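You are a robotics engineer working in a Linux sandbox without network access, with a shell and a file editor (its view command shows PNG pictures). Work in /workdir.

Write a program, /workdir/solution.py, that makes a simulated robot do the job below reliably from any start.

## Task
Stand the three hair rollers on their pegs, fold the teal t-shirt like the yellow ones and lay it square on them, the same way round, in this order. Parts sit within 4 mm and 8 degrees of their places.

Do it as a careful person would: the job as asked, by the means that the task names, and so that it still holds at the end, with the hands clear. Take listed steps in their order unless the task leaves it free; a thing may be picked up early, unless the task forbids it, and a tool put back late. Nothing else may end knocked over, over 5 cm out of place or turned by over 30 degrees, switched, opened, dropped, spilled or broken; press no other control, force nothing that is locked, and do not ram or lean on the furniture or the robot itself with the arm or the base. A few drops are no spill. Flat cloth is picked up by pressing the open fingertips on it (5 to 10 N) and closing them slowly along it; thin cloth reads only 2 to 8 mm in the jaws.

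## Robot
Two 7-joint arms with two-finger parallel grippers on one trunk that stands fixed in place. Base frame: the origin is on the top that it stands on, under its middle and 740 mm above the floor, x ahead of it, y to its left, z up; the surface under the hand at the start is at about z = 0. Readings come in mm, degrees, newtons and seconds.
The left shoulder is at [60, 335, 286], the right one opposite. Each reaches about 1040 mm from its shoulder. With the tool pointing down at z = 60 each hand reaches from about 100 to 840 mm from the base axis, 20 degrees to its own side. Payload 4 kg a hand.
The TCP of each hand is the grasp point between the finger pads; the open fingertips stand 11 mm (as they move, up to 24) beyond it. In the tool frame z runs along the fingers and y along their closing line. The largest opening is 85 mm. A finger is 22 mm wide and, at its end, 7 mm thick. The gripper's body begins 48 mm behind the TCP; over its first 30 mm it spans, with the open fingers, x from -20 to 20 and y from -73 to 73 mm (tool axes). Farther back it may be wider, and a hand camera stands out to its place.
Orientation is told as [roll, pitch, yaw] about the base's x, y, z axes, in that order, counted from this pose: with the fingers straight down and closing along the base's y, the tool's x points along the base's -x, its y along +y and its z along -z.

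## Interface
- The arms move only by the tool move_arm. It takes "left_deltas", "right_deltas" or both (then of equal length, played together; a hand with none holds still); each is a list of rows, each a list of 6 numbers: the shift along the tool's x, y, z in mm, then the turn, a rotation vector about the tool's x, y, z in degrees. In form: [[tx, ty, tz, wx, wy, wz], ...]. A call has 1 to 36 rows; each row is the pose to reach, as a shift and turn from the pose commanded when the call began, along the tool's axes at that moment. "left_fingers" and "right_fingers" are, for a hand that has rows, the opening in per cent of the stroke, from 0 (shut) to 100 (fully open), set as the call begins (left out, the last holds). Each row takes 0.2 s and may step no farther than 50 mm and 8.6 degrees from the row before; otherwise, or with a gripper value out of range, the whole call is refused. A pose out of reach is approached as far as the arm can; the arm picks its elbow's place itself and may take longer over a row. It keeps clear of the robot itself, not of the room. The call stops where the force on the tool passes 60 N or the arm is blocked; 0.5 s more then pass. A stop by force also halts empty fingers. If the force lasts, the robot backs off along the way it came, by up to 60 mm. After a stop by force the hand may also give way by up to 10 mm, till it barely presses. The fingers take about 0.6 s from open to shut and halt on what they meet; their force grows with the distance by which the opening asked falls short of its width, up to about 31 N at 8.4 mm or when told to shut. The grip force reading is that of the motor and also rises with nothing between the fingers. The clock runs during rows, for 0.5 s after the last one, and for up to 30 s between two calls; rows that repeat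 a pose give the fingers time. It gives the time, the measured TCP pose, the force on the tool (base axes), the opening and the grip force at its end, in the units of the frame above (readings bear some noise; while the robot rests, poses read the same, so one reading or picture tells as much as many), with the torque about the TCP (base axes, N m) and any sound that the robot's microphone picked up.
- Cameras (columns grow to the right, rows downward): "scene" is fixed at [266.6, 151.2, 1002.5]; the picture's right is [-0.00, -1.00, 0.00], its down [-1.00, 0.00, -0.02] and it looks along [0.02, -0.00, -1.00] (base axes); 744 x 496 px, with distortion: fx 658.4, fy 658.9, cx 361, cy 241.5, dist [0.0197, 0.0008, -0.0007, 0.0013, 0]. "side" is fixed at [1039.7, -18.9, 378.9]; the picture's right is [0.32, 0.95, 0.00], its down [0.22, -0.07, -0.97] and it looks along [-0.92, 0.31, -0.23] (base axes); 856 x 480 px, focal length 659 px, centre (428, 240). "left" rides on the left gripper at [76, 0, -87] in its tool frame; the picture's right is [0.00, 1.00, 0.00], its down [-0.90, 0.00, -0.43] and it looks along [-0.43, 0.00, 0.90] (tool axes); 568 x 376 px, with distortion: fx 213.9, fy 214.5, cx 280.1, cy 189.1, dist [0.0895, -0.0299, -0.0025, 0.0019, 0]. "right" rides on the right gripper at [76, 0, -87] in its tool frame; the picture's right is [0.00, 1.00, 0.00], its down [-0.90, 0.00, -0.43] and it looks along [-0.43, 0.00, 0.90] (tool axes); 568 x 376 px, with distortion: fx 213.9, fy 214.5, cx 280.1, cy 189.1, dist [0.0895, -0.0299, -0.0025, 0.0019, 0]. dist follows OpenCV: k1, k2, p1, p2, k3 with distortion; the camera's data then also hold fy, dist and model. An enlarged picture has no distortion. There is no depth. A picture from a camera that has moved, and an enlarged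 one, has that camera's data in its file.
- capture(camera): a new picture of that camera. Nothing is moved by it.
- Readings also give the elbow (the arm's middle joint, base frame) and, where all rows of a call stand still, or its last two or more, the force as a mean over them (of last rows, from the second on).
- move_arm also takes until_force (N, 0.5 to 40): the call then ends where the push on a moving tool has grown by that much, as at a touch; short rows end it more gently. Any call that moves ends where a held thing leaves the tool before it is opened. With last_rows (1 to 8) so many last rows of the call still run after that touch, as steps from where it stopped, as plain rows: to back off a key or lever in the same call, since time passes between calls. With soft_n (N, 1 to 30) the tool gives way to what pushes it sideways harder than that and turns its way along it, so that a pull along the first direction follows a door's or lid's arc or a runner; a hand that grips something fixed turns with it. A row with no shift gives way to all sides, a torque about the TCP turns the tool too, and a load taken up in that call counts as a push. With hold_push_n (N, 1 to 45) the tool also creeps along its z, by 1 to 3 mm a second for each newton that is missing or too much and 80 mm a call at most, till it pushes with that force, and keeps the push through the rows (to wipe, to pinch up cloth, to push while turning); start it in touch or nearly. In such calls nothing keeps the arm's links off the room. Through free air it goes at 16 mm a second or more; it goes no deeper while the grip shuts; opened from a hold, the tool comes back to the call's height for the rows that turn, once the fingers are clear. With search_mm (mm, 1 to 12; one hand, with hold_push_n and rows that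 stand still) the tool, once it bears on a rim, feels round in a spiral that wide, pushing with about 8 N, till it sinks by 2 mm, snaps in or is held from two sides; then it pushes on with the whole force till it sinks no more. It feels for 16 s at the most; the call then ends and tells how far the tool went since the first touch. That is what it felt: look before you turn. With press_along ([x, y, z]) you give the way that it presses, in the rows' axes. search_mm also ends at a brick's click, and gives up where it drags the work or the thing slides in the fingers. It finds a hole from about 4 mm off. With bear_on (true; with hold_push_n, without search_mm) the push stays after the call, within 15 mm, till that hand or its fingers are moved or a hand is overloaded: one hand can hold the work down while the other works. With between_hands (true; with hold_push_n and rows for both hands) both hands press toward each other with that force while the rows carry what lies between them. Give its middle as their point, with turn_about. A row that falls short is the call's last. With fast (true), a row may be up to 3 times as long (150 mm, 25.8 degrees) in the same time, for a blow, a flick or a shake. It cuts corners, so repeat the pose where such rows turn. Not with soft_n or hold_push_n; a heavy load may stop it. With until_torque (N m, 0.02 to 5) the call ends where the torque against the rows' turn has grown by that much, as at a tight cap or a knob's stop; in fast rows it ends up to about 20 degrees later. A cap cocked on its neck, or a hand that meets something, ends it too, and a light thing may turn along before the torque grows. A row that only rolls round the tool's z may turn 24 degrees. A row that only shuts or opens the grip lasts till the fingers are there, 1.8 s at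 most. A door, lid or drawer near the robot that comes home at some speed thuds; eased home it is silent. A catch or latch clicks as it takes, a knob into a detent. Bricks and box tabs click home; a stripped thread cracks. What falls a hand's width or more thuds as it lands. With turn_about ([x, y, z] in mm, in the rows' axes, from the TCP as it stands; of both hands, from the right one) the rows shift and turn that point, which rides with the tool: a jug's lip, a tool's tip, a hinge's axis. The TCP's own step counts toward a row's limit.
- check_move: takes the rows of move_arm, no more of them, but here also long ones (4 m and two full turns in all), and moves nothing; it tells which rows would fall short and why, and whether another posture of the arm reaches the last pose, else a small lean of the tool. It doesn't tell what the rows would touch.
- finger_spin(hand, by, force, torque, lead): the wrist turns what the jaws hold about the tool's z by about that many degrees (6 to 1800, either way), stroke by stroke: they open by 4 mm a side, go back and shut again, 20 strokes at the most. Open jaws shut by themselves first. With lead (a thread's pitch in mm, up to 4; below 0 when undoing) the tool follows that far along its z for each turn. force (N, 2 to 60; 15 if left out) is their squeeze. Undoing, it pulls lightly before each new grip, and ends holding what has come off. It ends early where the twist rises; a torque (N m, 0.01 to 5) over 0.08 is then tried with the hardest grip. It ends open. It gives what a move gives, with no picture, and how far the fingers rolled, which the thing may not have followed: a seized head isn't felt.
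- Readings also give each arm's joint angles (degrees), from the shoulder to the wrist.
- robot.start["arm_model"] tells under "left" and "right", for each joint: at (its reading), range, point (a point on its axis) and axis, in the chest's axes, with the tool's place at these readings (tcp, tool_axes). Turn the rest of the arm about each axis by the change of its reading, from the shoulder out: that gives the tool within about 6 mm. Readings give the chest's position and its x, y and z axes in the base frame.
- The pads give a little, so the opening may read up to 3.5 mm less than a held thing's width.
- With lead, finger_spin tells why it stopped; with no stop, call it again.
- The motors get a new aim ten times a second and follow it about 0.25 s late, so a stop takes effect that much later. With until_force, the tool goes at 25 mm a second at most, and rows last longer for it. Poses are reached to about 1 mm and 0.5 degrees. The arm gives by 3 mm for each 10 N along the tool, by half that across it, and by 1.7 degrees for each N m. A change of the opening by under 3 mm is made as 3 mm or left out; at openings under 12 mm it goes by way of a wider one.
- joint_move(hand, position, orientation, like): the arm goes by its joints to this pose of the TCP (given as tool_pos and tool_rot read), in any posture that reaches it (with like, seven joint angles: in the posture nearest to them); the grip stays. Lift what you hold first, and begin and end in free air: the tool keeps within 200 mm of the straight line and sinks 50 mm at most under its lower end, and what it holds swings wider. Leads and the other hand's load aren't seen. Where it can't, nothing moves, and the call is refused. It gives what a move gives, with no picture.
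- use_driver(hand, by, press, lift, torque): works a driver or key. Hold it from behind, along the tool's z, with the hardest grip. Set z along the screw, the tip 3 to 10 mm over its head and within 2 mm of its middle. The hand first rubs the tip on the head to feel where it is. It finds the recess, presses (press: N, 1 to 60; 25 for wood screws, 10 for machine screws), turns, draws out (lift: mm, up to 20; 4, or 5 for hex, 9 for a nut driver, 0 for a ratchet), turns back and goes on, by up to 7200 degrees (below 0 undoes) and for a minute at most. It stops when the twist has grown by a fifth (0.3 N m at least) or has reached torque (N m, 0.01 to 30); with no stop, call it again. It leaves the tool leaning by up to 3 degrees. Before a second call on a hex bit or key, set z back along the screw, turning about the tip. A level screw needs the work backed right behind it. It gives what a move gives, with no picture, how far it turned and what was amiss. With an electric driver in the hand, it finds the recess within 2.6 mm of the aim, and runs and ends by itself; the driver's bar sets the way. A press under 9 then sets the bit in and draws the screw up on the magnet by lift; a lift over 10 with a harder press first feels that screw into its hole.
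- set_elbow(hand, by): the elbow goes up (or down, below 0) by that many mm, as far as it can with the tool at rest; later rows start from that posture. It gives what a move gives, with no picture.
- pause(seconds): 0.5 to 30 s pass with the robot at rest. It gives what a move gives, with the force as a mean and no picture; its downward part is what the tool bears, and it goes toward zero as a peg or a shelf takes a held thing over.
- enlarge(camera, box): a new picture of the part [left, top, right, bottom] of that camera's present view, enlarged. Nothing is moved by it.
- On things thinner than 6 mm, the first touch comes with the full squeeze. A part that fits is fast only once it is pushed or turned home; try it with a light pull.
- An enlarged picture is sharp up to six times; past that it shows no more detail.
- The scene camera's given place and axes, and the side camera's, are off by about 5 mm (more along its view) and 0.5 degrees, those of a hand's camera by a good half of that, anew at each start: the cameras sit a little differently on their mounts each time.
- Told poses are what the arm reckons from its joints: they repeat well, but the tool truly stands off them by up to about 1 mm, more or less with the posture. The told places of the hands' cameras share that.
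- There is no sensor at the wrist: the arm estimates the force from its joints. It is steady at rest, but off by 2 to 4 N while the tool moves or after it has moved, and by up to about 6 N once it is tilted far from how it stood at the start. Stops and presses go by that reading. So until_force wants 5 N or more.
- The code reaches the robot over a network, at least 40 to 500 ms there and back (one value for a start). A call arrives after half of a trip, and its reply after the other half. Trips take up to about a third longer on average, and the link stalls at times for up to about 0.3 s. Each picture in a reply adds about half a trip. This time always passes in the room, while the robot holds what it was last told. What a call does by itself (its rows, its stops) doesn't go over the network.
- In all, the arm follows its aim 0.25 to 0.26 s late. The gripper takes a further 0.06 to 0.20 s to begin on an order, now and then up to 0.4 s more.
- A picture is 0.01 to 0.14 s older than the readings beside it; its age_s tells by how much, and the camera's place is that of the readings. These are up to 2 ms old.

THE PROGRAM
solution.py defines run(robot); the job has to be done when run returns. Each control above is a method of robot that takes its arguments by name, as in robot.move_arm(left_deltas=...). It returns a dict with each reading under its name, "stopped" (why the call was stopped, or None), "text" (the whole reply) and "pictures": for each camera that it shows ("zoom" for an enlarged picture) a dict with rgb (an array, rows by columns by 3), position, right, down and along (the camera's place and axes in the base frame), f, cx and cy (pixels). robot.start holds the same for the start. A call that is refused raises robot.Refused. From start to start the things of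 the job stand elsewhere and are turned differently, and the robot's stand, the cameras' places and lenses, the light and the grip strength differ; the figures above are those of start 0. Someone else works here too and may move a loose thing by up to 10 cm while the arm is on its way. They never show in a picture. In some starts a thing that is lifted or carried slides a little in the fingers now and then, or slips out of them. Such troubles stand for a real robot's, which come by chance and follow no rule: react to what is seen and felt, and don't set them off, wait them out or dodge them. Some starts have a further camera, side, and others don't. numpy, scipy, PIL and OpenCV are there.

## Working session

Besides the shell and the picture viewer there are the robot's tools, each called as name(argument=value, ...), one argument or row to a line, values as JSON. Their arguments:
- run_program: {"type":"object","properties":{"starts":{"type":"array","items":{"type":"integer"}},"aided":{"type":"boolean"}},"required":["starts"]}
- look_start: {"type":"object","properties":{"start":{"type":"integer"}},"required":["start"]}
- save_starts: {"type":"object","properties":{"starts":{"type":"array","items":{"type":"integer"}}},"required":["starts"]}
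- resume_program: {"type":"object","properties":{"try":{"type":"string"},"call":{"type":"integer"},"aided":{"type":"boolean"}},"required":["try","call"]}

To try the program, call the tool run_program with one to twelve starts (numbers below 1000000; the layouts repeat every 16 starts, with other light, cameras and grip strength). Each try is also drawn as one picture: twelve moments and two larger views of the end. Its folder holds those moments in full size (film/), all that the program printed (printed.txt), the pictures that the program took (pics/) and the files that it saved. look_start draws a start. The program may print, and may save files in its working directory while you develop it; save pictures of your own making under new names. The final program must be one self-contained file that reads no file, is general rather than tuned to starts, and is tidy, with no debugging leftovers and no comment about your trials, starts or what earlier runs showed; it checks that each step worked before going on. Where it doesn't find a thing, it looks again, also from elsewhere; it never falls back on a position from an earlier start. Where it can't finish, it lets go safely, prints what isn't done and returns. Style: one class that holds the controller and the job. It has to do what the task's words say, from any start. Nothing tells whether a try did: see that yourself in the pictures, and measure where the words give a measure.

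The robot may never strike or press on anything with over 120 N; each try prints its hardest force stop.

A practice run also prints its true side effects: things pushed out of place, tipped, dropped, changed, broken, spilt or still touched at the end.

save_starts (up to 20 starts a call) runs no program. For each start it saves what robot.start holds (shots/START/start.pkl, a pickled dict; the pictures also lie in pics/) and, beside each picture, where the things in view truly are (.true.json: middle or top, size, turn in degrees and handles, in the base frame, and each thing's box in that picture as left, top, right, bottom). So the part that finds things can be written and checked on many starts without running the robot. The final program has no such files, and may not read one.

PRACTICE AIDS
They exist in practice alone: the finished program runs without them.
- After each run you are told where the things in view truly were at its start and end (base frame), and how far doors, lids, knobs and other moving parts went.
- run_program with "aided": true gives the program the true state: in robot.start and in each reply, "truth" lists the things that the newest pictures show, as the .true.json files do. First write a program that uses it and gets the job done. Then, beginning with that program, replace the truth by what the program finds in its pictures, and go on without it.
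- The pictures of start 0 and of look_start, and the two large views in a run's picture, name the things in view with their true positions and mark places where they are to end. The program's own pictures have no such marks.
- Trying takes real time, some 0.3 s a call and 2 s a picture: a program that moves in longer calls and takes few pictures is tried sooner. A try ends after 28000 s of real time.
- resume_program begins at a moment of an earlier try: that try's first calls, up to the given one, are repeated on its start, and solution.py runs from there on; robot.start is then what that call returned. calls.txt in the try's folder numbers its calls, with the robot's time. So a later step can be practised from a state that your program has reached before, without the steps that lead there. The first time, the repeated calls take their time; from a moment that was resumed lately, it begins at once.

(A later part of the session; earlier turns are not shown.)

run_program(
  starts=[16,17,18,19,20,21,22,23,25,27,29,31],
  aided=true,
)

```text
start 16: the program ran to its end; ended at 353 s after 185 calls; force stops 0; side effects: wrap tee is still touched; picture: runs/022_start16/film.png
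truly, at the start (base frame, mm): roller stand middle [284.0, 369.0, 39.0], turned 103.0 degrees; hair roller middle [413.0, 363.0, 39.0], turned 103.0 degrees; hair roller middle [429.0, 440.0, 39.0], turned 103.0 degrees; hair roller middle [484.0, 393.0, 39.0], turned 103.0 degrees; teal t-shirt middle [335.0, 81.0, 35.0], its own corners (two of the hem, then the upper outer ends) [[360.0, 21.0, 1.0], [313.0, 72.0, 1.0], [347.0, 187.0, 2.0], [375.0, 105.0, 1.0]], the middle of its top edge [356.0, 96.0, 78.0], 17% lying open; roller board middle [354.0, 386.0, 4.0], turned 103.0 degrees; folded yellow t-shirt middle [375.0, -175.0, 39.0], turned 73.0 degrees; folded yellow t-shirt middle [365.0, -175.0, 18.0], turned 70.0 degrees; linen board middle [369.0, -176.0, 4.0], turned 72.0 degrees
truly, at the end (base frame, mm): roller stand middle [284.0, 369.0, 39.0], turned 103.0 degrees; hair roller middle [231.0, 358.0, 59.0], turned 118.0 degrees; hair roller middle [284.0, 370.0, 59.0], turned 96.0 degrees; hair roller middle [337.0, 381.0, 59.0], turned 105.0 degrees; teal t-shirt middle [433.0, 271.0, 408.0], its own corners (two of the hem, then the upper outer ends) [[446.0, 287.0, 667.0], [375.0, 278.0, 536.0], [403.0, 307.0, 257.0], [459.0, 196.0, 268.0]], the middle of its top edge [479.0, 255.0, 235.0], 11% lying open; roller board middle [354.0, 386.0, 4.0], turned 103.0 degrees
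dev limit

start 17: the program ran to its end; ended at 273 s after 140 calls; force stops 0; side effects: none; picture: runs/022_start17/film.png
truly, at the start (base frame, mm): roller stand middle [256.0, 392.0, 39.0], turned 95.0 degrees; hair roller middle [383.0, 367.0, 39.0], turned 95.0 degrees; hair roller middle [410.0, 441.0, 39.0], turned 95.0 degrees; hair roller middle [458.0, 387.0, 39.0], turned 95.0 degrees; teal t-shirt middle [318.0, 93.0, 36.0], its own corners (two of the hem, then the upper outer ends) [[391.0, 89.0, 3.0], [306.0, 72.0, 20.0], [303.0, 194.0, 1.0], [372.0, 16.0, 1.0]], the middle of its top edge [225.0, 141.0, 3.0], 16% lying open; roller board middle [328.0, 398.0, 4.0], turned 95.0 degrees; folded yellow t-shirt middle [334.0, -246.0, 39.0], turned 99.0 degrees; folded yellow t-shirt middle [322.0, -259.0, 18.0], turned 97.0 degrees; linen board middle [329.0, -250.0, 4.0], turned 98.0 degrees
truly, at the end (base frame, mm): roller stand middle [255.0, 388.0, 39.0], turned 96.0 degrees; hair roller middle [200.0, 383.0, 59.0], turned 138.0 degrees; hair roller middle [309.0, 394.0, 59.0], turned 92.0 degrees; hair roller middle [255.0, 388.0, 59.0], turned 103.0 degrees; teal t-shirt middle [339.0, -240.0, 64.0], its own corners (two of the hem, then the upper outer ends) [[264.0, -371.0, 47.0], [270.0, -202.0, 59.0], [280.0, -253.0, 53.0], [305.0, -284.0, 64.0]], the middle of its top edge [221.0, -244.0, 51.0], 31% lying open; folded yellow t-shirt middle [334.0, -246.0, 39.0], turned 99.0 degrees; folded yellow t-shirt middle [322.0, -259.0, 18.0], turned 97.0 degrees; linen board middle [329.0, -250.0, 4.0], turned 98.0 degrees; roller board middle [324.0, 395.0, 4.0], turned 95.0 degrees

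start 18: the program ran to its end; ended at 241 s after 140 calls; force stops 0; side effects: none; picture: runs/022_start18/film.png
truly, at the start (base frame, mm): roller stand middle [238.0, 374.0, 39.0], turned 110.0 degrees; hair roller middle [366.0, 383.0, 39.0], turned 110.0 degrees; hair roller middle [373.0, 461.0, 39.0], turned 110.0 degrees; hair roller middle [433.0, 421.0, 39.0], turned 110.0 degrees; teal t-shirt middle [318.0, 93.0, 36.0], its own corners (two of the hem, then the upper outer ends) [[391.0, 89.0, 3.0], [306.0, 72.0, 20.0], [303.0, 194.0, 1.0], [372.0, 16.0, 1.0]], the middle of its top edge [225.0, 141.0, 3.0], 16% lying open; roller board middle [305.0, 398.0, 4.0], turned 110.0 degrees; folded yellow t-shirt middle [380.0, -248.0, 39.0], turned 102.0 degrees; folded yellow t-shirt middle [370.0, -261.0, 18.0], turned 100.0 degrees; linen board middle [376.0, -252.0, 4.0], turned 101.0 degrees
truly, at the end (base frame, mm): roller stand middle [238.0, 373.0, 39.0], turned 110.0 degrees; hair roller middle [187.0, 355.0, 59.0], turned 124.0 degrees; hair roller middle [239.0, 373.0, 59.0], turned 100.0 degrees; hair roller middle [289.0, 392.0, 59.0], turned 111.0 degrees; teal t-shirt middle [390.0, -262.0, 63.0], its own corners (two of the hem, then the upper outer ends) [[335.0, -378.0, 67.0], [302.0, -250.0, 51.0], [409.0, -204.0, 64.0], [332.0, -291.0, 65.0]], the middle of its top edge [263.0, -252.0, 51.0], 33% lying open; folded yellow t-shirt middle [380.0, -248.0, 39.0], turned 102.0 degrees; folded yellow t-shirt middle [370.0, -261.0, 18.0], turned 100.0 degrees; linen board middle [376.0, -252.0, 4.0], turned 101.0 degrees; roller board middle [306.0, 398.0, 4.0], turned 110.0 degrees

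start 19: the program ran to its end; ended at 295 s after 158 calls; force stops 0; side effects: none; picture: runs/022_start19/film.png
truly, at the start (base frame, mm): roller stand middle [297.0, 423.0, 39.0], turned 93.0 degrees; hair roller middle [423.0, 396.0, 39.0], turned 93.0 degrees; hair roller middle [452.0, 468.0, 39.0], turned 93.0 degrees; hair roller middle [498.0, 413.0, 39.0], turned 93.0 degrees; teal t-shirt middle [309.0, 119.0, 35.0], its own corners (two of the hem, then the upper outer ends) [[284.0, 179.0, 1.0], [331.0, 128.0, 1.0], [297.0, 13.0, 2.0], [269.0, 94.0, 1.0]], the middle of its top edge [288.0, 104.0, 78.0], 17% lying open; roller board middle [369.0, 427.0, 4.0], turned 93.0 degrees; folded yellow t-shirt middle [337.0, -259.0, 39.0], turned 79.0 degrees; folded yellow t-shirt middle [327.0, -255.0, 18.0], turned 76.0 degrees; linen board middle [331.0, -260.0, 4.0], turned 78.0 degrees
truly, at the end (base frame, mm): roller stand middle [297.0, 423.0, 39.0], turned 93.0 degrees; hair roller middle [243.0, 421.0, 59.0], turned 90.0 degrees; hair roller middle [298.0, 423.0, 59.0], turned 96.0 degrees; hair roller middle [351.0, 426.0, 59.0], turned 100.0 degrees; teal t-shirt middle [342.0, -257.0, 61.0], its own corners (two of the hem, then the upper outer ends) [[214.0, -358.0, 35.0], [272.0, -177.0, 64.0], [287.0, -223.0, 62.0], [261.0, -274.0, 64.0]], the middle of its top edge [223.0, -208.0, 49.0], 33% lying open; folded yellow t-shirt middle [338.0, -259.0, 39.0], turned 79.0 degrees; folded yellow t-shirt middle [328.0, -255.0, 18.0], turned 76.0 degrees; linen board middle [331.0, -260.0, 4.0], turned 78.0 degrees; roller board middle [369.0, 427.0, 4.0], turned 93.0 degrees

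start 20: the program ran to its end; ended at 343 s after 178 calls; force stops 0; side effects: none; picture: runs/022_start20/film.png
truly, at the start (base frame, mm): roller stand middle [258.0, 442.0, 39.0], turned 93.0 degrees; hair roller middle [383.0, 413.0, 39.0], turned 93.0 degrees; hair roller middle [413.0, 486.0, 39.0], turned 93.0 degrees; hair roller middle [458.0, 430.0, 39.0], turned 93.0 degrees; teal t-shirt middle [335.0, 81.0, 35.0], its own corners (two of the hem, then the upper outer ends) [[360.0, 21.0, 1.0], [313.0, 72.0, 1.0], [347.0, 187.0, 2.0], [375.0, 105.0, 1.0]], the middle of its top edge [356.0, 96.0, 78.0], 17% lying open; folded yellow t-shirt middle [370.0, -210.0, 39.0], turned 107.0 degrees; folded yellow t-shirt middle [361.0, -223.0, 18.0], turned 105.0 degrees; linen board middle [366.0, -214.0, 4.0], turned 106.0 degrees; roller board middle [330.0, 446.0, 4.0], turned 93.0 degrees
truly, at the end (base frame, mm): roller stand middle [258.0, 442.0, 39.0], turned 93.0 degrees; hair roller middle [203.0, 440.0, 59.0], turned 94.0 degrees; hair roller middle [258.0, 442.0, 59.0], turned 99.0 degrees; hair roller middle [312.0, 444.0, 59.0], turned 103.0 degrees; teal t-shirt middle [365.0, 99.0, 30.0], its own corners (two of the hem, then the upper outer ends) [[308.0, 57.0, 28.0], [311.0, 120.0, 101.0], [403.0, 63.0, 18.0], [432.0, 38.0, 1.0]], the middle of its top edge [296.0, 79.0, 7.0], 17% lying open; folded yellow t-shirt middle [370.0, -210.0, 39.0], turned 107.0 degrees; folded yellow t-shirt middle [361.0, -223.0, 18.0], turned 105.0 degrees; linen board middle [366.0, -214.0, 4.0], turned 106.0 degrees; roller board middle [330.0, 446.0, 4.0], turned 93.0 degrees
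dev limit

start 21: the program ran to its end; ended at 276 s after 139 calls; force stops 0; side effects: none; picture: runs/022_start21/film.png
truly, at the start (base frame, mm): roller stand middle [241.0, 437.0, 39.0], turned 80.0 degrees; hair roller middle [357.0, 382.0, 39.0], turned 80.0 degrees; hair roller middle [402.0, 446.0, 39.0], turned 80.0 degrees; hair roller middle [434.0, 382.0, 39.0], turned 80.0 degrees; teal t-shirt middle [309.0, 119.0, 35.0], its own corners (two of the hem, then the upper outer ends) [[284.0, 179.0, 1.0], [331.0, 128.0, 1.0], [297.0, 13.0, 2.0], [269.0, 94.0, 1.0]], the middle of its top edge [288.0, 104.0, 78.0], 17% lying open; roller board middle [312.0, 425.0, 4.0], turned 80.0 degrees; folded yellow t-shirt middle [323.0, -187.0, 39.0], turned 82.0 degrees; folded yellow t-shirt middle [314.0, -183.0, 18.0], turned 80.0 degrees; linen board middle [318.0, -189.0, 4.0], turned 81.0 degrees
truly, at the end (base frame, mm): roller stand middle [241.0, 437.0, 39.0], turned 80.0 degrees; hair roller middle [187.0, 447.0, 59.0], turned 92.0 degrees; hair roller middle [241.0, 438.0, 59.0], turned 93.0 degrees; hair roller middle [293.0, 429.0, 59.0], turned 101.0 degrees; teal t-shirt middle [333.0, -192.0, 63.0], its own corners (two of the hem, then the upper outer ends) [[226.0, -266.0, 58.0], [244.0, -144.0, 52.0], [366.0, -181.0, 55.0], [253.0, -202.0, 56.0]], the middle of its top edge [215.0, -142.0, 52.0], 31% lying open; folded yellow t-shirt middle [324.0, -187.0, 39.0], turned 82.0 degrees; folded yellow t-shirt middle [314.0, -183.0, 18.0], turned 80.0 degrees; linen board middle [318.0, -189.0, 4.0], turned 81.0 degrees; roller board middle [312.0, 425.0, 4.0], turned 80.0 degrees

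start 22: the program ran to its end; ended at 365 s after 166 calls; force stops 0; side effects: wrap tee is still touched; picture: runs/022_start22/film.png
truly, at the start (base frame, mm): roller stand middle [252.0, 426.0, 39.0], turned 104.0 degrees; hair roller middle [381.0, 422.0, 39.0], turned 104.0 degrees; hair roller middle [396.0, 499.0, 39.0], turned 104.0 degrees; hair roller middle [452.0, 453.0, 39.0], turned 104.0 degrees; teal t-shirt middle [335.0, 81.0, 35.0], its own corners (two of the hem, then the upper outer ends) [[360.0, 21.0, 1.0], [313.0, 72.0, 1.0], [347.0, 187.0, 2.0], [375.0, 105.0, 1.0]], the middle of its top edge [356.0, 96.0, 78.0], 17% lying open; folded yellow t-shirt middle [323.0, -186.0, 39.0], turned 67.0 degrees; folded yellow t-shirt middle [313.0, -190.0, 18.0], turned 64.0 degrees; linen board middle [317.0, -187.0, 4.0], turned 66.0 degrees; roller board middle [322.0, 444.0, 4.0], turned 104.0 degrees
truly, at the end (base frame, mm): roller stand middle [245.0, 435.0, 39.0], turned 101.0 degrees; hair roller middle [193.0, 425.0, 59.0], turned 127.0 degrees; hair roller middle [245.0, 436.0, 59.0], turned 101.0 degrees; hair roller middle [298.0, 446.0, 59.0], turned 107.0 degrees; teal t-shirt middle [442.0, 116.0, 268.0], its own corners (two of the hem, then the upper outer ends) [[431.0, 185.0, 93.0], [455.0, 301.0, 371.0], [489.0, 165.0, 100.0], [446.0, -21.0, 175.0]], the middle of its top edge [412.0, 71.0, 327.0], 17% lying open; folded yellow t-shirt middle [322.0, -193.0, 39.0], turned 68.0 degrees; roller board middle [316.0, 449.0, 4.0], turned 102.0 degrees
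dev limit

start 23: the program ran to its end; ended at 282 s after 165 calls; force stops 0; side effects: none; picture: runs/022_start23/film.png
truly, at the start (base frame, mm): roller stand middle [276.0, 382.0, 39.0], turned 98.0 degrees; hair roller middle [404.0, 364.0, 39.0], turned 98.0 degrees; hair roller middle [427.0, 439.0, 39.0], turned 98.0 degrees; hair roller middle [477.0, 388.0, 39.0], turned 98.0 degrees; teal t-shirt middle [326.0, 107.0, 36.0], its own corners (two of the hem, then the upper outer ends) [[253.0, 111.0, 3.0], [338.0, 128.0, 20.0], [342.0, 6.0, 1.0], [272.0, 184.0, 1.0]], the middle of its top edge [419.0, 59.0, 3.0], 17% lying open; folded yellow t-shirt middle [377.0, -179.0, 39.0], turned 108.0 degrees; folded yellow t-shirt middle [367.0, -192.0, 18.0], turned 105.0 degrees; linen board middle [372.0, -183.0, 4.0], turned 106.0 degrees; roller board middle [348.0, 392.0, 4.0], turned 98.0 degrees
truly, at the end (base frame, mm): roller stand middle [276.0, 382.0, 39.0], turned 98.0 degrees; hair roller middle [223.0, 374.0, 59.0], turned 129.0 degrees; hair roller middle [275.0, 381.0, 59.0], turned 95.0 degrees; hair roller middle [330.0, 389.0, 59.0], turned 102.0 degrees; teal t-shirt middle [379.0, -172.0, 62.0], its own corners (two of the hem, then the upper outer ends) [[298.0, -308.0, 45.0], [301.0, -86.0, 58.0], [333.0, -173.0, 59.0], [329.0, -188.0, 61.0]], the middle of its top edge [258.0, -199.0, 41.0], 31% lying open; folded yellow t-shirt middle [383.0, -175.0, 39.0], turned 105.0 degrees; folded yellow t-shirt middle [374.0, -182.0, 18.0], turned 105.0 degrees; linen board middle [380.0, -172.0, 4.0], turned 106.0 degrees; roller board middle [347.0, 392.0, 4.0], turned 98.0 degrees

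start 25: the program ran to its end; ended at 358 s after 174 calls; force stops 0; side effects: wrap tee is still touched; picture: runs/022_start25/film.png
truly, at the start (base frame, mm): roller stand middle [239.0, 382.0, 39.0], turned 108.0 degrees; hair roller middle [368.0, 387.0, 39.0], turned 108.0 degrees; hair roller middle [377.0, 465.0, 39.0], turned 108.0 degrees; hair roller middle [436.0, 424.0, 39.0], turned 108.0 degrees; teal t-shirt middle [326.0, 107.0, 36.0], its own corners (two of the hem, then the upper outer ends) [[253.0, 111.0, 3.0], [338.0, 128.0, 20.0], [342.0, 6.0, 1.0], [272.0, 184.0, 1.0]], the middle of its top edge [419.0, 59.0, 3.0], 17% lying open; roller board middle [307.0, 404.0, 4.0], turned 108.0 degrees; folded yellow t-shirt middle [333.0, -184.0, 39.0], turned 112.0 degrees; folded yellow t-shirt middle [325.0, -195.0, 18.0], turned 109.0 degrees; linen board middle [329.0, -189.0, 4.0], turned 111.0 degrees
truly, at the end (base frame, mm): roller stand middle [239.0, 382.0, 39.0], turned 108.0 degrees; hair roller middle [187.0, 365.0, 59.0], turned 124.0 degrees; hair roller middle [238.0, 382.0, 59.0], turned 93.0 degrees; hair roller middle [289.0, 399.0, 59.0], turned 105.0 degrees; teal t-shirt middle [246.0, 61.0, 22.0], its own corners (two of the hem, then the upper outer ends) [[363.0, 93.0, 23.0], [229.0, 266.0, 168.0], [423.0, 200.0, 9.0], [112.0, -175.0, 1.0]], the middle of its top edge [340.0, -59.0, 7.0], 49% lying open; linen board middle [329.0, -189.0, 4.0], turned 111.0 degrees; folded yellow t-shirt middle [330.0, -193.0, 39.0], turned 117.0 degrees; folded yellow t-shirt middle [325.0, -195.0, 18.0], turned 109.0 degrees; roller board middle [307.0, 404.0, 4.0], turned 108.0 degrees
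dev limit

start 27: the program ran to its end; ended at 356 s after 196 calls; force stops 0; side effects: wrap tee is still touched; picture: runs/022_start27/film.png
truly, at the start (base frame, mm): roller stand middle [240.0, 382.0, 39.0], turned 101.0 degrees; hair roller middle [368.0, 371.0, 39.0], turned 101.0 degrees; hair roller middle [388.0, 447.0, 39.0], turned 101.0 degrees; hair roller middle [441.0, 397.0, 39.0], turned 101.0 degrees; teal t-shirt middle [335.0, 81.0, 35.0], its own corners (two of the hem, then the upper outer ends) [[360.0, 21.0, 1.0], [313.0, 72.0, 1.0], [347.0, 187.0, 2.0], [375.0, 105.0, 1.0]], the middle of its top edge [356.0, 96.0, 78.0], 17% lying open; folded yellow t-shirt middle [327.0, -210.0, 39.0], turned 116.0 degrees; folded yellow t-shirt middle [320.0, -219.0, 18.0], turned 114.0 degrees; linen board middle [324.0, -215.0, 4.0], turned 115.0 degrees; roller board middle [311.0, 396.0, 4.0], turned 101.0 degrees
truly, at the end (base frame, mm): roller stand middle [240.0, 382.0, 39.0], turned 101.0 degrees; hair roller middle [186.0, 373.0, 59.0], turned 133.0 degrees; hair roller middle [241.0, 383.0, 59.0], turned 95.0 degrees; hair roller middle [293.0, 392.0, 59.0], turned 105.0 degrees; teal t-shirt middle [414.0, 248.0, 348.0], its own corners (two of the hem, then the upper outer ends) [[452.0, 155.0, 272.0], [495.0, 268.0, 105.0], [384.0, 299.0, 136.0], [423.0, 271.0, 657.0]], the middle of its top edge [409.0, 240.0, 375.0], 12% lying open
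dev limit

start 29: the program ran to its end; ended at 290 s after 173 calls; force stops 0; side effects: none; picture: runs/022_start29/film.png
truly, at the start (base frame, mm): roller stand middle [292.0, 404.0, 39.0], turned 101.0 degrees; hair roller middle [420.0, 393.0, 39.0], turned 101.0 degrees; hair roller middle [439.0, 469.0, 39.0], turned 101.0 degrees; hair roller middle [493.0, 421.0, 39.0], turned 101.0 degrees; teal t-shirt middle [326.0, 107.0, 36.0], its own corners (two of the hem, then the upper outer ends) [[253.0, 111.0, 3.0], [338.0, 128.0, 20.0], [342.0, 6.0, 1.0], [272.0, 184.0, 1.0]], the middle of its top edge [419.0, 59.0, 3.0], 17% lying open; roller board middle [363.0, 418.0, 4.0], turned 101.0 degrees; folded yellow t-shirt middle [329.0, -271.0, 39.0], turned 118.0 degrees; folded yellow t-shirt middle [322.0, -279.0, 18.0], turned 116.0 degrees
truly, at the end (base frame, mm): roller stand middle [292.0, 404.0, 39.0], turned 101.0 degrees; hair roller middle [239.0, 394.0, 59.0], turned 132.0 degrees; hair roller middle [293.0, 405.0, 59.0], turned 98.0 degrees; hair roller middle [345.0, 414.0, 59.0], turned 105.0 degrees; teal t-shirt middle [326.0, -250.0, 64.0], its own corners (two of the hem, then the upper outer ends) [[281.0, -365.0, 52.0], [228.0, -200.0, 48.0], [251.0, -254.0, 63.0], [304.0, -289.0, 60.0]], the middle of its top edge [205.0, -286.0, 51.0], 32% lying open; folded yellow t-shirt middle [329.0, -271.0, 39.0], turned 118.0 degrees; folded yellow t-shirt middle [322.0, -279.0, 18.0], turned 116.0 degrees; linen board middle [325.0, -276.0, 4.0], turned 117.0 degrees; roller board middle [363.0, 418.0, 4.0], turned 101.0 degrees

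start 31: the program ran to its end; ended at 313 s after 161 calls; force stops 0; side effects: none; picture: runs/022_start31/film.png
truly, at the start (base frame, mm): roller stand middle [282.0, 418.0, 39.0], turned 88.0 degrees; hair roller middle [405.0, 379.0, 39.0], turned 88.0 degrees; hair roller middle [441.0, 449.0, 39.0], turned 88.0 degrees; hair roller middle [481.0, 389.0, 39.0], turned 88.0 degrees; teal t-shirt middle [309.0, 119.0, 35.0], its own corners (two of the hem, then the upper outer ends) [[284.0, 179.0, 1.0], [331.0, 128.0, 1.0], [297.0, 13.0, 2.0], [269.0, 95.0, 1.0]], the middle of its top edge [288.0, 104.0, 78.0], 17% lying open; folded yellow t-shirt middle [337.0, -268.0, 39.0], turned 118.0 degrees; roller board middle [354.0, 416.0, 4.0], turned 88.0 degrees; folded yellow t-shirt middle [331.0, -277.0, 18.0], turned 116.0 degrees; linen board middle [334.0, -273.0, 4.0], turned 117.0 degrees
truly, at the end (base frame, mm): roller stand middle [282.0, 419.0, 39.0], turned 88.0 degrees; hair roller middle [228.0, 421.0, 59.0], turned 88.0 degrees; hair roller middle [283.0, 419.0, 59.0], turned 93.0 degrees; hair roller middle [336.0, 416.0, 59.0], turned 96.0 degrees; teal t-shirt middle [337.0, -259.0, 64.0], its own corners (two of the hem, then the upper outer ends) [[279.0, -372.0, 56.0], [218.0, -204.0, 41.0], [258.0, -271.0, 62.0], [306.0, -295.0, 68.0]], the middle of its top edge [220.0, -295.0, 51.0], 31% lying open; folded yellow t-shirt middle [337.0, -268.0, 39.0], turned 118.0 degrees; folded yellow t-shirt middle [331.0, -277.0, 18.0], turned 116.0 degrees; linen board middle [334.0, -273.0, 4.0], turned 117.0 degrees; roller board middle [354.0, 416.0, 4.0], turned 88.0 degrees
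```

```bash
cd /workdir; ls dev runs | head -100; wc -l dev/*.py; cat dev/mk.sh
```

```text
dev:
base.py
brief.py
cam.py
cloth.py
core.py
devtools.py
fold.py
look.py
mk.sh
rollers.py
sheet.py
t2.py
t3.py
t_fit.py
x2.py
x3.py
x4.py
x5.py
x6.py
x_unfold.py

runs:
002_start0
003_start0
003_start1
003_start3
004_start0
004_start1
004_start2
004_start3
004_start7
005_start0
005_start1
005_start2
005_start3
005_start4
005_start5
005_start7
005_start9
006_start0
006_start1
006_start13
006_start3
006_start5
006_start7
007_start1
008_start0
008_start1
008_start13
008_start3
008_start5
008_start7
009_start0
009_start5
010_start0
010_start12
010_start2
010_start5
011_start2
011_start5
012_start100
012_start101
012_start104
012_start105
012_start107
012_start108
012_start110
012_start98
013_start107
014_start101
015_start107
016_start107
017_start107
018_start107
019_start0
019_start1
019_start2
019_start3
019_start4
019_start5
020_start0
020_start1
020_start3
020_start7
021_start0
021_start1
021_start11
021_start13
021_start15
021_start2
021_start3
021_start4
021_start5
021_start6
021_start7
021_start9
022_start16
022_start17
022_start18
   59 dev/base.py
   26 dev/brief.py
   23 dev/cam.py
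  167 dev/cloth.py
  284 dev/core.py
   75 dev/devtools.py
  193 dev/fold.py
    9 dev/look.py
  171 dev/rollers.py
   25 dev/sheet.py
   17 dev/t2.py
   15 dev/t3.py
   37 dev/t_fit.py
   35 dev/x2.py
   16 dev/x3.py
   12 dev/x4.py
   24 dev/x5.py
   12 dev/x6.py
   49 dev/x_unfold.py
 1249 total
#!/bin/bash
cd /workdir; cat dev/core.py dev/rollers.py dev/cloth.py dev/fold.py dev/devtools.py "$1" > solution.py; python3 -m py_compile solution.py && echo built
```

```bash
cd /workdir; cat dev/core.py
```

```text
import itertools

import cv2
import numpy as np
from scipy import ndimage, optimize
from scipy.spatial.transform import Rotation

HANDS = ("left", "right")
OTHER = {"left": "right", "right": "left"}
DOWN = np.diag([-1.0, 1.0, -1.0])
UP = np.array([0, 0, 1.0, 0, 0, 0])
CELL = 2.0
MAP_X, MAP_Y = np.arange(-100, 820, CELL), np.arange(-520, 800, CELL)
CAMERA_OUT = 76.0
BOARD, SEAT, PEG_TOP, PEG_PITCH = 8.0, 28.0, 67.5, 54.0
ROLLER_LENGTH, GRIP_HEIGHT = 62.0, 44.0
FOLD = 102.0
PARK = {"left": [450, 490, 400], "right": [360, -300, 380]}
POSTURE = {"left": [0, 17, -46, 75, 12, 93, -41], "right": [20, 8, 5, 88, 0, 98, -15]}
GRID = np.stack(np.meshgrid(MAP_X, MAP_Y, indexing="ij"), -1)


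def unit(v):
    return np.asarray(v, float) / max(np.linalg.norm(v), 1e-9)


def heading(v):
    return float(np.degrees(np.arctan2(v[1], v[0])))


def along(degrees):
    return np.array([np.cos(np.radians(degrees)), np.sin(np.radians(degrees))])


def dist(a, b):
    return float(np.linalg.norm(np.subtract(a, b)))


def tool_axes(pose):
    """A pose is [x, y, z, lean towards x, lean towards y, yaw], in mm and degrees."""
    lean = Rotation.from_rotvec([pose[4], -pose[3], 0], degrees=True)
    return (lean * Rotation.from_euler("z", pose[5], degrees=True)).as_matrix() @ DOWN


def project(picture, points):
    """Pixels of points of the base frame; far outside the picture where they are out of view."""
    rel = np.asarray(points, float) - picture["position"]
    depth = rel @ picture["along"]
    x, y = (rel @ picture[k] / np.maximum(depth, 1.0) for k in ("right", "down"))
    r2 = x * x + y * y
    if "dist" in picture:
        k1, k2, p1, p2, k3 = picture["dist"]
        gain = 1 + r2 * (k1 + r2 * (k2 + r2 * k3))
        x, y = (x * gain + 2 * p1 * x * y + p2 * (r2 + 2 * x * x),
                y * gain + 2 * p2 * x * y + p1 * (r2 + 2 * y * y))
    pixels = np.stack([picture["f"] * x + picture["cx"], picture.get("fy", picture["f"]) * y + picture["cy"]], -1)
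    pixels[(depth < 1) | (r2 > 2.3)] = -1e4
    return pixels


def top_view(picture, z=0.0, grid=GRID, hand=True):
    """The picture as seen from straight above on the level z, and where it shows that level."""
    points = np.dstack([grid, np.broadcast_to(z, grid.shape[:2])])
    pixels = project(picture, points).astype(np.float32)
    rows, columns = picture["rgb"].shape[:2]
    seen = (pixels.min(-1) > 1) & (pixels[..., 0] < columns - 2) & (pixels[..., 1] < rows - 2)
    if hand:
        rel = points - picture["position"]
        depth = np.maximum(rel @ picture["along"], 1.0)
        aside = np.abs(rel @ picture["right"] / depth)
        seen &= rel @ picture["down"] / depth < np.interp(aside, [0.27, 0.3, 0.55, 1.55], [0.5, 0.07, 0.07, 0.57])
    return cv2.remap(picture["rgb"], pixels[..., 0], pixels[..., 1], cv2.INTER_LINEAR), seen


def chroma(rgb, blur=1.0):
    """log(red / green) and log(blue / green)."""
    logs = np.log(cv2.GaussianBlur(rgb.astype(np.float32), (0, 0), blur) + 2)
    return logs[..., [0, 2]] - logs[..., [1]]


def largest(mask):
    labels, count = ndimage.label(mask)
    return labels == 1 + np.bincount(labels.ravel())[1:].argmax() if count else mask


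def place(frame, u, v):
    """A frame is [x, y, heading]; v runs along its heading, u to the left of that."""
    return frame[:2] + np.multiply.outer(u, along(frame[2] + 90)) + np.multiply.outer(v, along(frame[2]))


def frame_through(point, u, v, turn):
    """The frame with this heading in which the point lies at u, v."""
    return np.r_[point - place(np.array([0, 0, turn]), u, v), turn]


def local(frame, points):
    rel = np.asarray(points)[..., :2] - frame[:2]
    return rel @ along(frame[2] + 90), rel @ along(frame[2])


def cell(point):
    i = np.rint((np.asarray(point)[..., 0] - MAP_X[0]) / CELL).astype(int)
    j = np.rint((np.asarray(point)[..., 1] - MAP_Y[0]) / CELL).astype(int)
    return np.clip(i, 0, len(MAP_X) - 1), np.clip(j, 0, len(MAP_Y) - 1)


def trace(corners):
    """Points along the line through the corners, 6 mm apart."""
    run = np.r_[0, np.cumsum(np.linalg.norm(np.diff(corners, axis=0), axis=1))]
    return np.stack([np.interp(np.arange(0, run[-1], 6), run, values) for values in np.transpose(corners)], -1)


# Parts of the flat shirt's outline; u counts from its middle line, v from its hem.
SHOULDER = trace([(218, 263), (268, 355), (160, 413), (72, 452), (54, 470), (30, 456), (-30, 456), (-54, 470), (-72, 452)])
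HEM = trace([(-169, 100), (-168, 0), (168, 0), (169, 120)])


class Lost(Exception):
    """A step went wrong; the shirt has to be looked at anew."""


class Job:
    def __init__(self, robot):
        self.robot = robot
        self.reply = robot.start
        chest = np.array(robot.start["chest position"])
        self.shoulder, self.pose, self.wood, self.camera_shift = {}, {}, {}, {}
        self.stand, self.holding = [], set()
        self.bench = np.array([75.0, 75.0, 7.0])
        for hand in HANDS:
            points = np.array(robot.start["arm_model"][hand]["point"])
            self.shoulder[hand] = chest + [points[0][0], points[0][1], points[1][2]]
            self.pose[hand] = np.zeros(6)
            self.adopt_measured(hand)

    def adopt_measured(self, hand):
        turn = Rotation.from_euler("xyz", self.reply[hand + "_tool_rot"], degrees=True).as_matrix()
        lean = -unit(turn[:2, 2]) * np.degrees(np.arccos(np.clip(turn[2, 2], -1, 1)))
        upright = Rotation.from_rotvec([lean[1], -lean[0], 0], degrees=True).as_matrix().T @ turn
        yaw = heading(upright[:, 0])
        yaw += 360 * round((self.pose[hand][5] - yaw) / 360)
        self.pose[hand] = np.r_[self.reply[hand + "_tool_pos"], lean, yaw]

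    def easy_lean(self, hand, point):
        """The least lean along the arm that keeps the elbow bent, and in front of the shoulder."""
        rel = np.asarray(point, float) - self.shoulder[hand]
        leans = np.arange(-60, 71, 1.0)
        out = np.hypot(*rel[:2]) - 310 * np.sin(np.radians(leans))
        up = rel[2] + 310 * np.cos(np.radians(leans))
        span = np.clip(np.hypot(out, up), 110, 733)
        upper = 90 - np.degrees(np.arctan2(up, out) + np.arccos((421 ** 2 + span ** 2 - 314 ** 2) / (2 * 421 * span)))
        cost = np.abs(leans) + 3 * (np.maximum(np.hypot(out, up) - 695, 0) + np.maximum(275 - span, 0) + np.maximum(up - 570, 0))
        fore = np.degrees(np.arctan2(out - 421 * np.sin(np.radians(upper)), up - 421 * np.cos(np.radians(upper))))
        cost += 2 * np.maximum(6 - upper, 0) + 6 * np.maximum(180 - leans - fore - 100, 0)
        other = self.shoulder[OTHER[hand]][:2] - point[:2]
        return leans[cost.argmin()] * unit(rel[:2]) + np.interp(np.linalg.norm(other), [120, 220], [22, 0]) * unit(other)

    def at(self, hand, point, yaw=None, tilt=(0.0, 0.0)):
        lean = tilt + self.easy_lean(hand, point - 5.2 * np.r_[tilt, 0])
        return np.r_[point, lean, self.pose[hand][5] if yaw is None else yaw]

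    def level(self, hand, point, yaw):
        """The pose at the point with both fingertips equally high, leaning as little as the arm's reach allows."""
        leans = np.arange(-40.0, 41.0)
        wrists = point + 310 * np.c_[np.outer(np.sin(np.radians(leans)), -along(yaw)), np.cos(np.radians(leans))]
        span = np.linalg.norm(wrists - self.shoulder[hand], axis=1)
        return np.r_[point, leans[np.argmin(np.abs(leans) + np.abs(span - np.clip(span, 262, 700)))] * along(yaw), yaw]

    def near_yaw(self, hand, point, yaw, want=None):
        """Of the two yaws that are the same to the jaws, one that the wrist reaches at this point."""
        want = self.pose[hand][5] if want is None else want
        middle = heading(np.subtract(point[:2], self.shoulder[hand][:2])) - 170
        options = yaw + 180 * np.arange(-4, 5)
        return float(min(options, key=lambda y: abs(y - want) + 8 * max(abs(y - middle) - 115, 0)))

    def move(self, ways, step=48.0, turn=8.0, rest=0, jaws=None, **options):
        """Lead the hands through their lists of poses, in step with each other."""
        ways = {hand: np.atleast_2d(way) for hand, way in ways.items()}
        paths = {hand: [self.pose[hand]] for hand in ways}
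        for k in range(max(map(len, ways.values()))):
            legs = {hand: way[min(k, len(way) - 1)] - paths[hand][-1] for hand, way in ways.items()}
            count = int(np.ceil(max(max(np.linalg.norm(d[:3]) / step, np.linalg.norm(d[3:]) / turn, 0.1)
                                    for d in legs.values())))
            for hand, leg in legs.items():
                paths[hand] += [paths[hand][-1] + leg * i / count for i in range(1, count + 1)]
        paths = {hand: path[1:] + path[-1:] * rest for hand, path in paths.items()}
        if step > 49 or turn > 8.5:
            options["fast"] = True
        for hand, opening in (jaws or {}).items():
            options[hand + "_fingers"] = float(np.clip(opening / 0.85, 0, 100))
        for first in range(0, len(paths[hand]), 36):
            for hand, path in paths.items():
                now, axes = self.pose[hand], tool_axes(self.pose[hand])
                options[hand + "_deltas"] = [
                    [*map(float, axes.T @ (pose - now)[:3]),
                     *map(float, Rotation.from_matrix(axes.T @ tool_axes(pose)).as_rotvec(degrees=True))]
                    for pose in path[first:first + 36]]
                self.pose[hand] = path[first:first + 36][-1]
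            self.reply = self.robot.move_arm(**options)
            if self.reply["stopped"] or "out of reach" in self.reply["text"]:
                for hand in paths:
                    self.adopt_measured(hand)
                return False
        return True

    def line(self, hand, points, yaw=None, start=None):
        """Poses along straight legs through the points, each with its easy lean."""
        now = self.pose[hand] if start is None else start
        yaw = now[5] if yaw is None else yaw
        way = np.vstack([now[:3], points])
        way = np.vstack([np.linspace(a, b, 3)[1:] for a, b in zip(way, way[1:])])
        return [self.at(hand, p, y) for p, y in zip(way, np.linspace(now[5], yaw, len(way) + 1)[1:])]

    def capture(self, camera):
        picture = dict(self.robot.capture(camera=camera)["pictures"][camera], camera=camera)
        if camera in self.camera_shift:
            picture["position"] = picture["position"] + tool_axes(self.pose[camera]) @ self.camera_shift[camera]
        if camera not in self.wood:
            rgb, seen = top_view(picture, hand=camera in HANDS)
            tint = chroma(rgb)[seen & (np.abs(GRID[..., 0] - 300) < 220) & (np.abs(GRID[..., 1] - 100) < 550)]
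            counts, red, blue = np.histogram2d(*tint.T, bins=60, range=[[-0.2, 0.8], [-1.0, 0.0]])
            i, j = np.unravel_index(ndimage.gaussian_filter(counts, 1.5).argmax(), counts.shape)
            self.wood[camera] = np.array([red[i:i + 2].mean(), blue[j:j + 2].mean()])
        return picture

    def mask(self, picture, colour, z=0.0):
        """Where the picture shows this colour, on the map of the level z. Colours count from that of the table."""
        rgb, seen = top_view(picture, z, hand=picture["camera"] in HANDS)
        red, blue = np.moveaxis(chroma(rgb) - self.wood[picture["camera"]], -1, 0)
        light = rgb[..., 1] / np.median(rgb[..., 1][seen & (np.hypot(red, blue) < 0.08)])
        mask = {"teal": red < -0.42,
                "pink": (red > 0.35) & (blue > 0.35),
                "yellow": (blue < -0.3) & (red > -0.1),
                "brown": (red > 0.12) & (blue > -0.15) & (blue < 0.4) & (light < 0.5),
                "table": (np.abs(red) < 0.15) & (np.abs(blue) < 0.13)}[colour]
        return ndimage.binary_closing(ndimage.binary_opening(mask & seen), iterations=2)

    def blobs(self, mask, least, most):
        """The middles of the blobs with an area between these bounds, the largest first."""
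        labels, count = ndimage.label(mask)
        areas = np.bincount(labels.ravel(), minlength=count + 1)[1:] * CELL ** 2
        return [GRID[labels == k + 1].mean(0) for k in np.argsort(-areas) if least < areas[k] < most]

    def views(self):
        """Pictures of the table from one place after another."""
        yield self.capture("scene")
        for x, y, yaw in ((430, 300, -180), (430, -200, -180), (400, 120, -120), (280, -200, -180), (280, 220, -180)):
            hand = self.nearer_hand([x, y])
            self.travel(hand, [x, y, 420], yaw)
            yield self.capture(hand)

    def nearer_hand(self, point):
        return min(HANDS, key=lambda hand: dist(point, self.shoulder[hand][:2]))

    def travel(self, hand, point, yaw=None):
        """Go through free air: up first, down last."""
        now = self.pose[hand]
        way = [[*now[:2], min(point[2], now[2] + 120)]] if point[2] > now[2] + 60 else []
        done = self.move({hand: self.line(hand, way + [point], yaw)}, step=100, turn=20, rest=1)
        self.raise_elbow(hand)
        return done

    def raise_elbow(self, hand):
        out = unit(self.pose[hand][:2] - self.shoulder[hand][:2])
        elbow = self.reply[hand + "_elbow"][:2] - self.shoulder[hand][:2]
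        if abs(out[0] * elbow[1] - out[1] * elbow[0]) > 80:
            self.reply = self.robot.set_elbow(hand=hand, by=150)

    def let_go(self, hands, opening, rise):
        self.move({h: self.pose[h] for h in hands}, rest=2, jaws={h: opening for h in hands})
        self.move({h: self.pose[h] + [0, 0, rise, 0, 0, 0] for h in hands}, step=40)

    def note(self, *a):
        pass

    def see_shirt(self, camera):
        picture = self.capture(camera)
        mask = ndimage.binary_fill_holes(largest(self.mask(picture, "teal", 4.0)))
        self.show(top_view(picture, 4.0)[0], mask)
        return mask

    def show(self, *a, **k):
        pass
```

```bash
cd /workdir; cat dev/cloth.py
```

```text
    # ---- cloth: basic moves

    def outward_yaw(self, hand, point):
        """The yaw that leaves the wrist untwisted at this point."""
        return heading(np.subtract(point[:2], self.shoulder[hand][:2])) - 180

    def lead(self, ways, yaws=None, speed=80.0, **options):
        """Lead the hands through their lists of points, in step with each other; the cloth has to stay in those that hold it."""
        count = max(map(len, ways.values()))
        lines = {h: self.line(h, list(way) + [way[-1]] * (count - len(way)), (yaws or {}).get(h)) for h, way in ways.items()}
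        done = self.move(lines, step=speed, turn=max(8.0, speed / 5), **options)
        if not all(map(self.holds, self.holding)):
            raise Lost("the shirt slipped out")
        return done

    def holds(self, hand, least=0.6):
        return least < self.reply[hand + "_grip_width"] < 30

    def pinch(self, grips, opening=36.0, z=0.0):
        """Pinch up the cloth; grips gives for each hand the place and the yaw."""
        down = {h: self.level(h, [*p, z + 23], yaw) for h, (p, yaw) in grips.items()}
        for pose in down.values():
            lean = np.radians(pose[3:5])
            pose[:3] += [*(-13 * lean), 23 * np.cos(np.hypot(*lean)) + 11 * np.sin(np.hypot(*lean)) - 23]
        self.move({h: [*self.line(h, [[*p, z + 130]], yaw), down[h] + 26 * UP] for h, (p, yaw) in grips.items()},
                  step=110, turn=22, jaws={h: opening for h in grips})
        self.move(down, step=13)
        self.move({h: [self.pose[h] + k * UP for k in (1.2, 2.4, 3.6)] for h in grips}, jaws={h: 0 for h in grips})
        self.holding |= set(grips)
        return all(self.holds(h, 2.2) for h in grips)

    def release(self, hands, opening=50.0, rise=0.0):
        """Open the jaws and draw back along the fingers."""
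        back = {h: np.r_[-tool_axes(self.pose[h])[:, 2], 0, 0, 0] for h in hands}
        self.holding -= set(hands)
        self.move({h: [self.pose[h] + k * back[h] for k in (0.5, 1, 2 + rise / 4, 2 + rise)] for h in hands},
                  step=100, jaws={h: opening for h in hands})

    def tip(self, mask, direction, inset=16.0):
        """A place just inside the cloth's farthest tip in this direction, and the heading that leads inwards from it."""
        points = GRID[mask]
        if len(points) < 300:
            raise Lost("the shirt is not in view")
        reach = points @ direction
        end = points[(reach > reach.max() - 4) & (np.linalg.norm(points - points[reach.argmax()], axis=1) < 20)].mean(0)
        inward = unit(points[np.linalg.norm(points - end, axis=1) < 50].mean(0) - end)
        return end + inset * inward, heading(inward)

    def look_from(self, hand, view):
        """The shirt's outline as the hand's camera shows it from this point."""
        if dist(self.pose[hand][:3], view) > 10:
            self.lead({hand: [[*self.pose[hand][:2], max(self.pose[hand][2], 220)], view]}, {hand: -180}, 110, rest=1, jaws={hand: 85})
        return self.see_shirt(hand)

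    def pinch_tip(self, hand, place, inward):
        if self.pinch({hand: (place, self.near_yaw(hand, place, inward, self.outward_yaw(hand, place)))}):
            return True
        self.release([hand], 70, 60)
        return False

    def put_down(self):
        """Lower what the hands still hold onto the middle of the bench and let it go."""
        self.holding = set(filter(self.holds, self.holding))
        self.move({h: self.pose[h] for h in HANDS}, rest=2, jaws={h: 85 for h in HANDS if h not in self.holding})
        if len(self.holding) == 2:
            self.move({h: self.line(h, [[*self.pose[h][:2], max(self.pose[h][2], 300)], [430, y, 420]], -180) for h, y in zip(HANDS, (280, 20))})
            self.release(["left"], 85)
        for hand in list(self.holding):
            other = OTHER[hand]
            self.move({other: self.line(other, [[*self.pose[other][:2], max(self.pose[other][2], 330)], PARK[other]], -180)})
            self.move({hand: self.line(hand, [[*self.pose[hand][:2], max(self.pose[hand][2], 300)], self.work(0, 280, 620), self.work(0, 260, 110)], -180)})
            self.release([hand], 85, 90)

    # ---- cloth: unfolding

    def hang_and_pass(self, hand, aside=0.0):
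        """Let the shirt hang from the hand, draw its low end over the table and take that with the other hand."""
        other, left = OTHER[hand], hand == "left"
        start, end = np.array([[340.0, 10.0], [510.0, 440.0]] if left else [[410.0, 250.0], [320.0, -220.0]])
        view = [400, -10, 340] if left else [440, 230, 340]
        self.lead({hand: [[*self.pose[hand][:2], max(self.pose[hand][2], 250)], [*start, 680]],
                   other: [[*self.pose[other][:2], max(self.pose[other][2], 330)], PARK[other]]},
                  {hand: self.outward_yaw(hand, start), other: -180}, jaws={other: 85})
        top = self.pose[hand]
        self.move({hand: [top - 80 * UP, top, top, top - 80 * UP, top]}, step=140, turn=25, rest=2)
        self.lead({hand: [[*(start + s * (end - start)), z] for s, z in ((0.06, 590), (0.7, 330), (1, 310))], other: [PARK[other], PARK[other], view]},
                  {hand: self.outward_yaw(hand, end)}, 55)
        for inset in (16, 22, 30):
            if self.pinch_tip(other, *self.tip(self.look_from(other, view), along(heading(start - end) + aside), inset)):
                return
        raise Lost("the tip of the shirt was missed")

    def span(self):
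        return dist(self.pose["left"][:3], self.pose["right"][:3])

    def stretch(self):
        """Hold the shirt up taut in front of the robot; gives how far apart the hands are then."""
        half = min(220, self.span() / 2)
        self.lead({h: [[*self.pose[h][:2], max(self.pose[h][2], 220)], [480, 150 + side * half, 470]] for h, side in zip(HANDS, (1, -1))},
                  {"left": -195, "right": -150})
        self.lead({h: [[480, 150 + side * 315, 470]] for h, side in zip(HANDS, (1, -1))}, speed=30, until_force=6)
        self.note("span", self.span())
        return self.span()

    def trailing_part(self, free):
        """Draw the stretched shirt onto the table, free this hand and look; gives the part that trails, and its frame."""
        half = self.span() / 2 - 12
        self.lead({"left": [[500, 150 + half, 400], [350, 355, 230], [220, 285, 125]],
                   "right": [[500, 150 - half, 400], [350, -140, 230], [185, -170, 130]]}, speed=45)
        self.release([free], 70)
        self.lead({"left": [[220, 265, 190]], "right": [[*self.pose["right"][:2], 230 if free == "right" else 150]]})
        mask = self.look_from(free, [490, 90 if free == "right" else 170, 380])
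        far = GRID[mask][GRID[mask][:, 0] > GRID[mask][:, 0].max() - 80]
        end = far[far[:, 0].argmax()]
        fits = {"left sleeve": self.fit_edge(mask, frame_through(end, 268, 355, -42), SHOULDER[:-4]),
                "right sleeve": self.fit_edge(mask, frame_through(end, -268, 355, 42), SHOULDER[:-4] * [-1, 1]),
                "hem": self.fit_edge(mask, np.array([end[0], far[:, 1].mean(), 180]), HEM)}
        part = min(fits, key=lambda name: fits[name][1])
        self.note("trailing", part, [f[1] for f in fits.values()], fits[part][0])
        return part if fits[part][1] < 6 else None, fits[part][0], mask

    def unfold(self, mask):
        """Go from grip to grip until the left hand has a hem corner and the right one the shoulder of that side; then lay the shirt open.

        The lowest tip of the hanging shirt leads to two outer corners; what trails from those tells which they are.
        """
        middle = GRID[mask].mean(0)
        self.lead({"left": [PARK["left"]]}, speed=110)
        if not self.pinch_tip("right", *self.tip(mask, unit(max(GRID[mask] - middle, key=np.linalg.norm)), 20)):
            raise Lost("the shirt was missed")
        self.hang_and_pass("right")
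        keep, free, asides = "left", "right", itertools.chain([0, 0], itertools.cycle([35, 0, -35]))
        for turn in range(9):
            if turn and self.stretch() > 510:
                part, frame, mask = self.trailing_part(free)
                if part == "left sleeve" and free == "right":
                    shoulder = self.border(mask, place(frame, 112, 380), along(frame[2])) - 22 * along(frame[2])
                    if self.pinch({"right": (shoulder, frame[2])}, 32):
                        return self.lay_open()
                    self.release(["right"], 70, 60)
                elif part == "right sleeve" and free == "right":
                    if self.pinch_tip("right", *self.tip(mask, along(frame[2] - 70))):
                        keep, free = "right", "left"
                        continue
                elif part == "hem":
                    if "left" in self.holding:
                        self.release(["left"], 70, 60)
                        self.lead({"right": [PARK["right"]]}, speed=110)
                    if not self.pinch_tip("left", *self.tip(mask, along(frame[2] - 135), 20)):
                        raise Lost("the hem was missed")
                    if "right" in self.holding:
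                        keep, free = "left", "right"
                        continue
                keep, = self.holding
            else:
                self.lead({"left": [[450, 300, 400]], "right": [[420, 40, 400]]})
                self.release([OTHER[keep]], 70)
            self.hang_and_pass(keep, next(asides))
            keep, free = OTHER[keep], "right"
        raise Lost("the shirt's corners were not found")

    def lay_open(self):
        ways = self.pair(330, [(-100, 430, 50)])
        self.lead({"left": [[240, 280, 300], [430, 300, 430], *ways["left"]], "right": [[*self.pose["right"][:2], 200], [340, -10, 430], *ways["right"]]},
                  {h: self.bench[2] - 180 for h in HANDS}, 60)
        self.turn_over(self.tighten(), 40)
```

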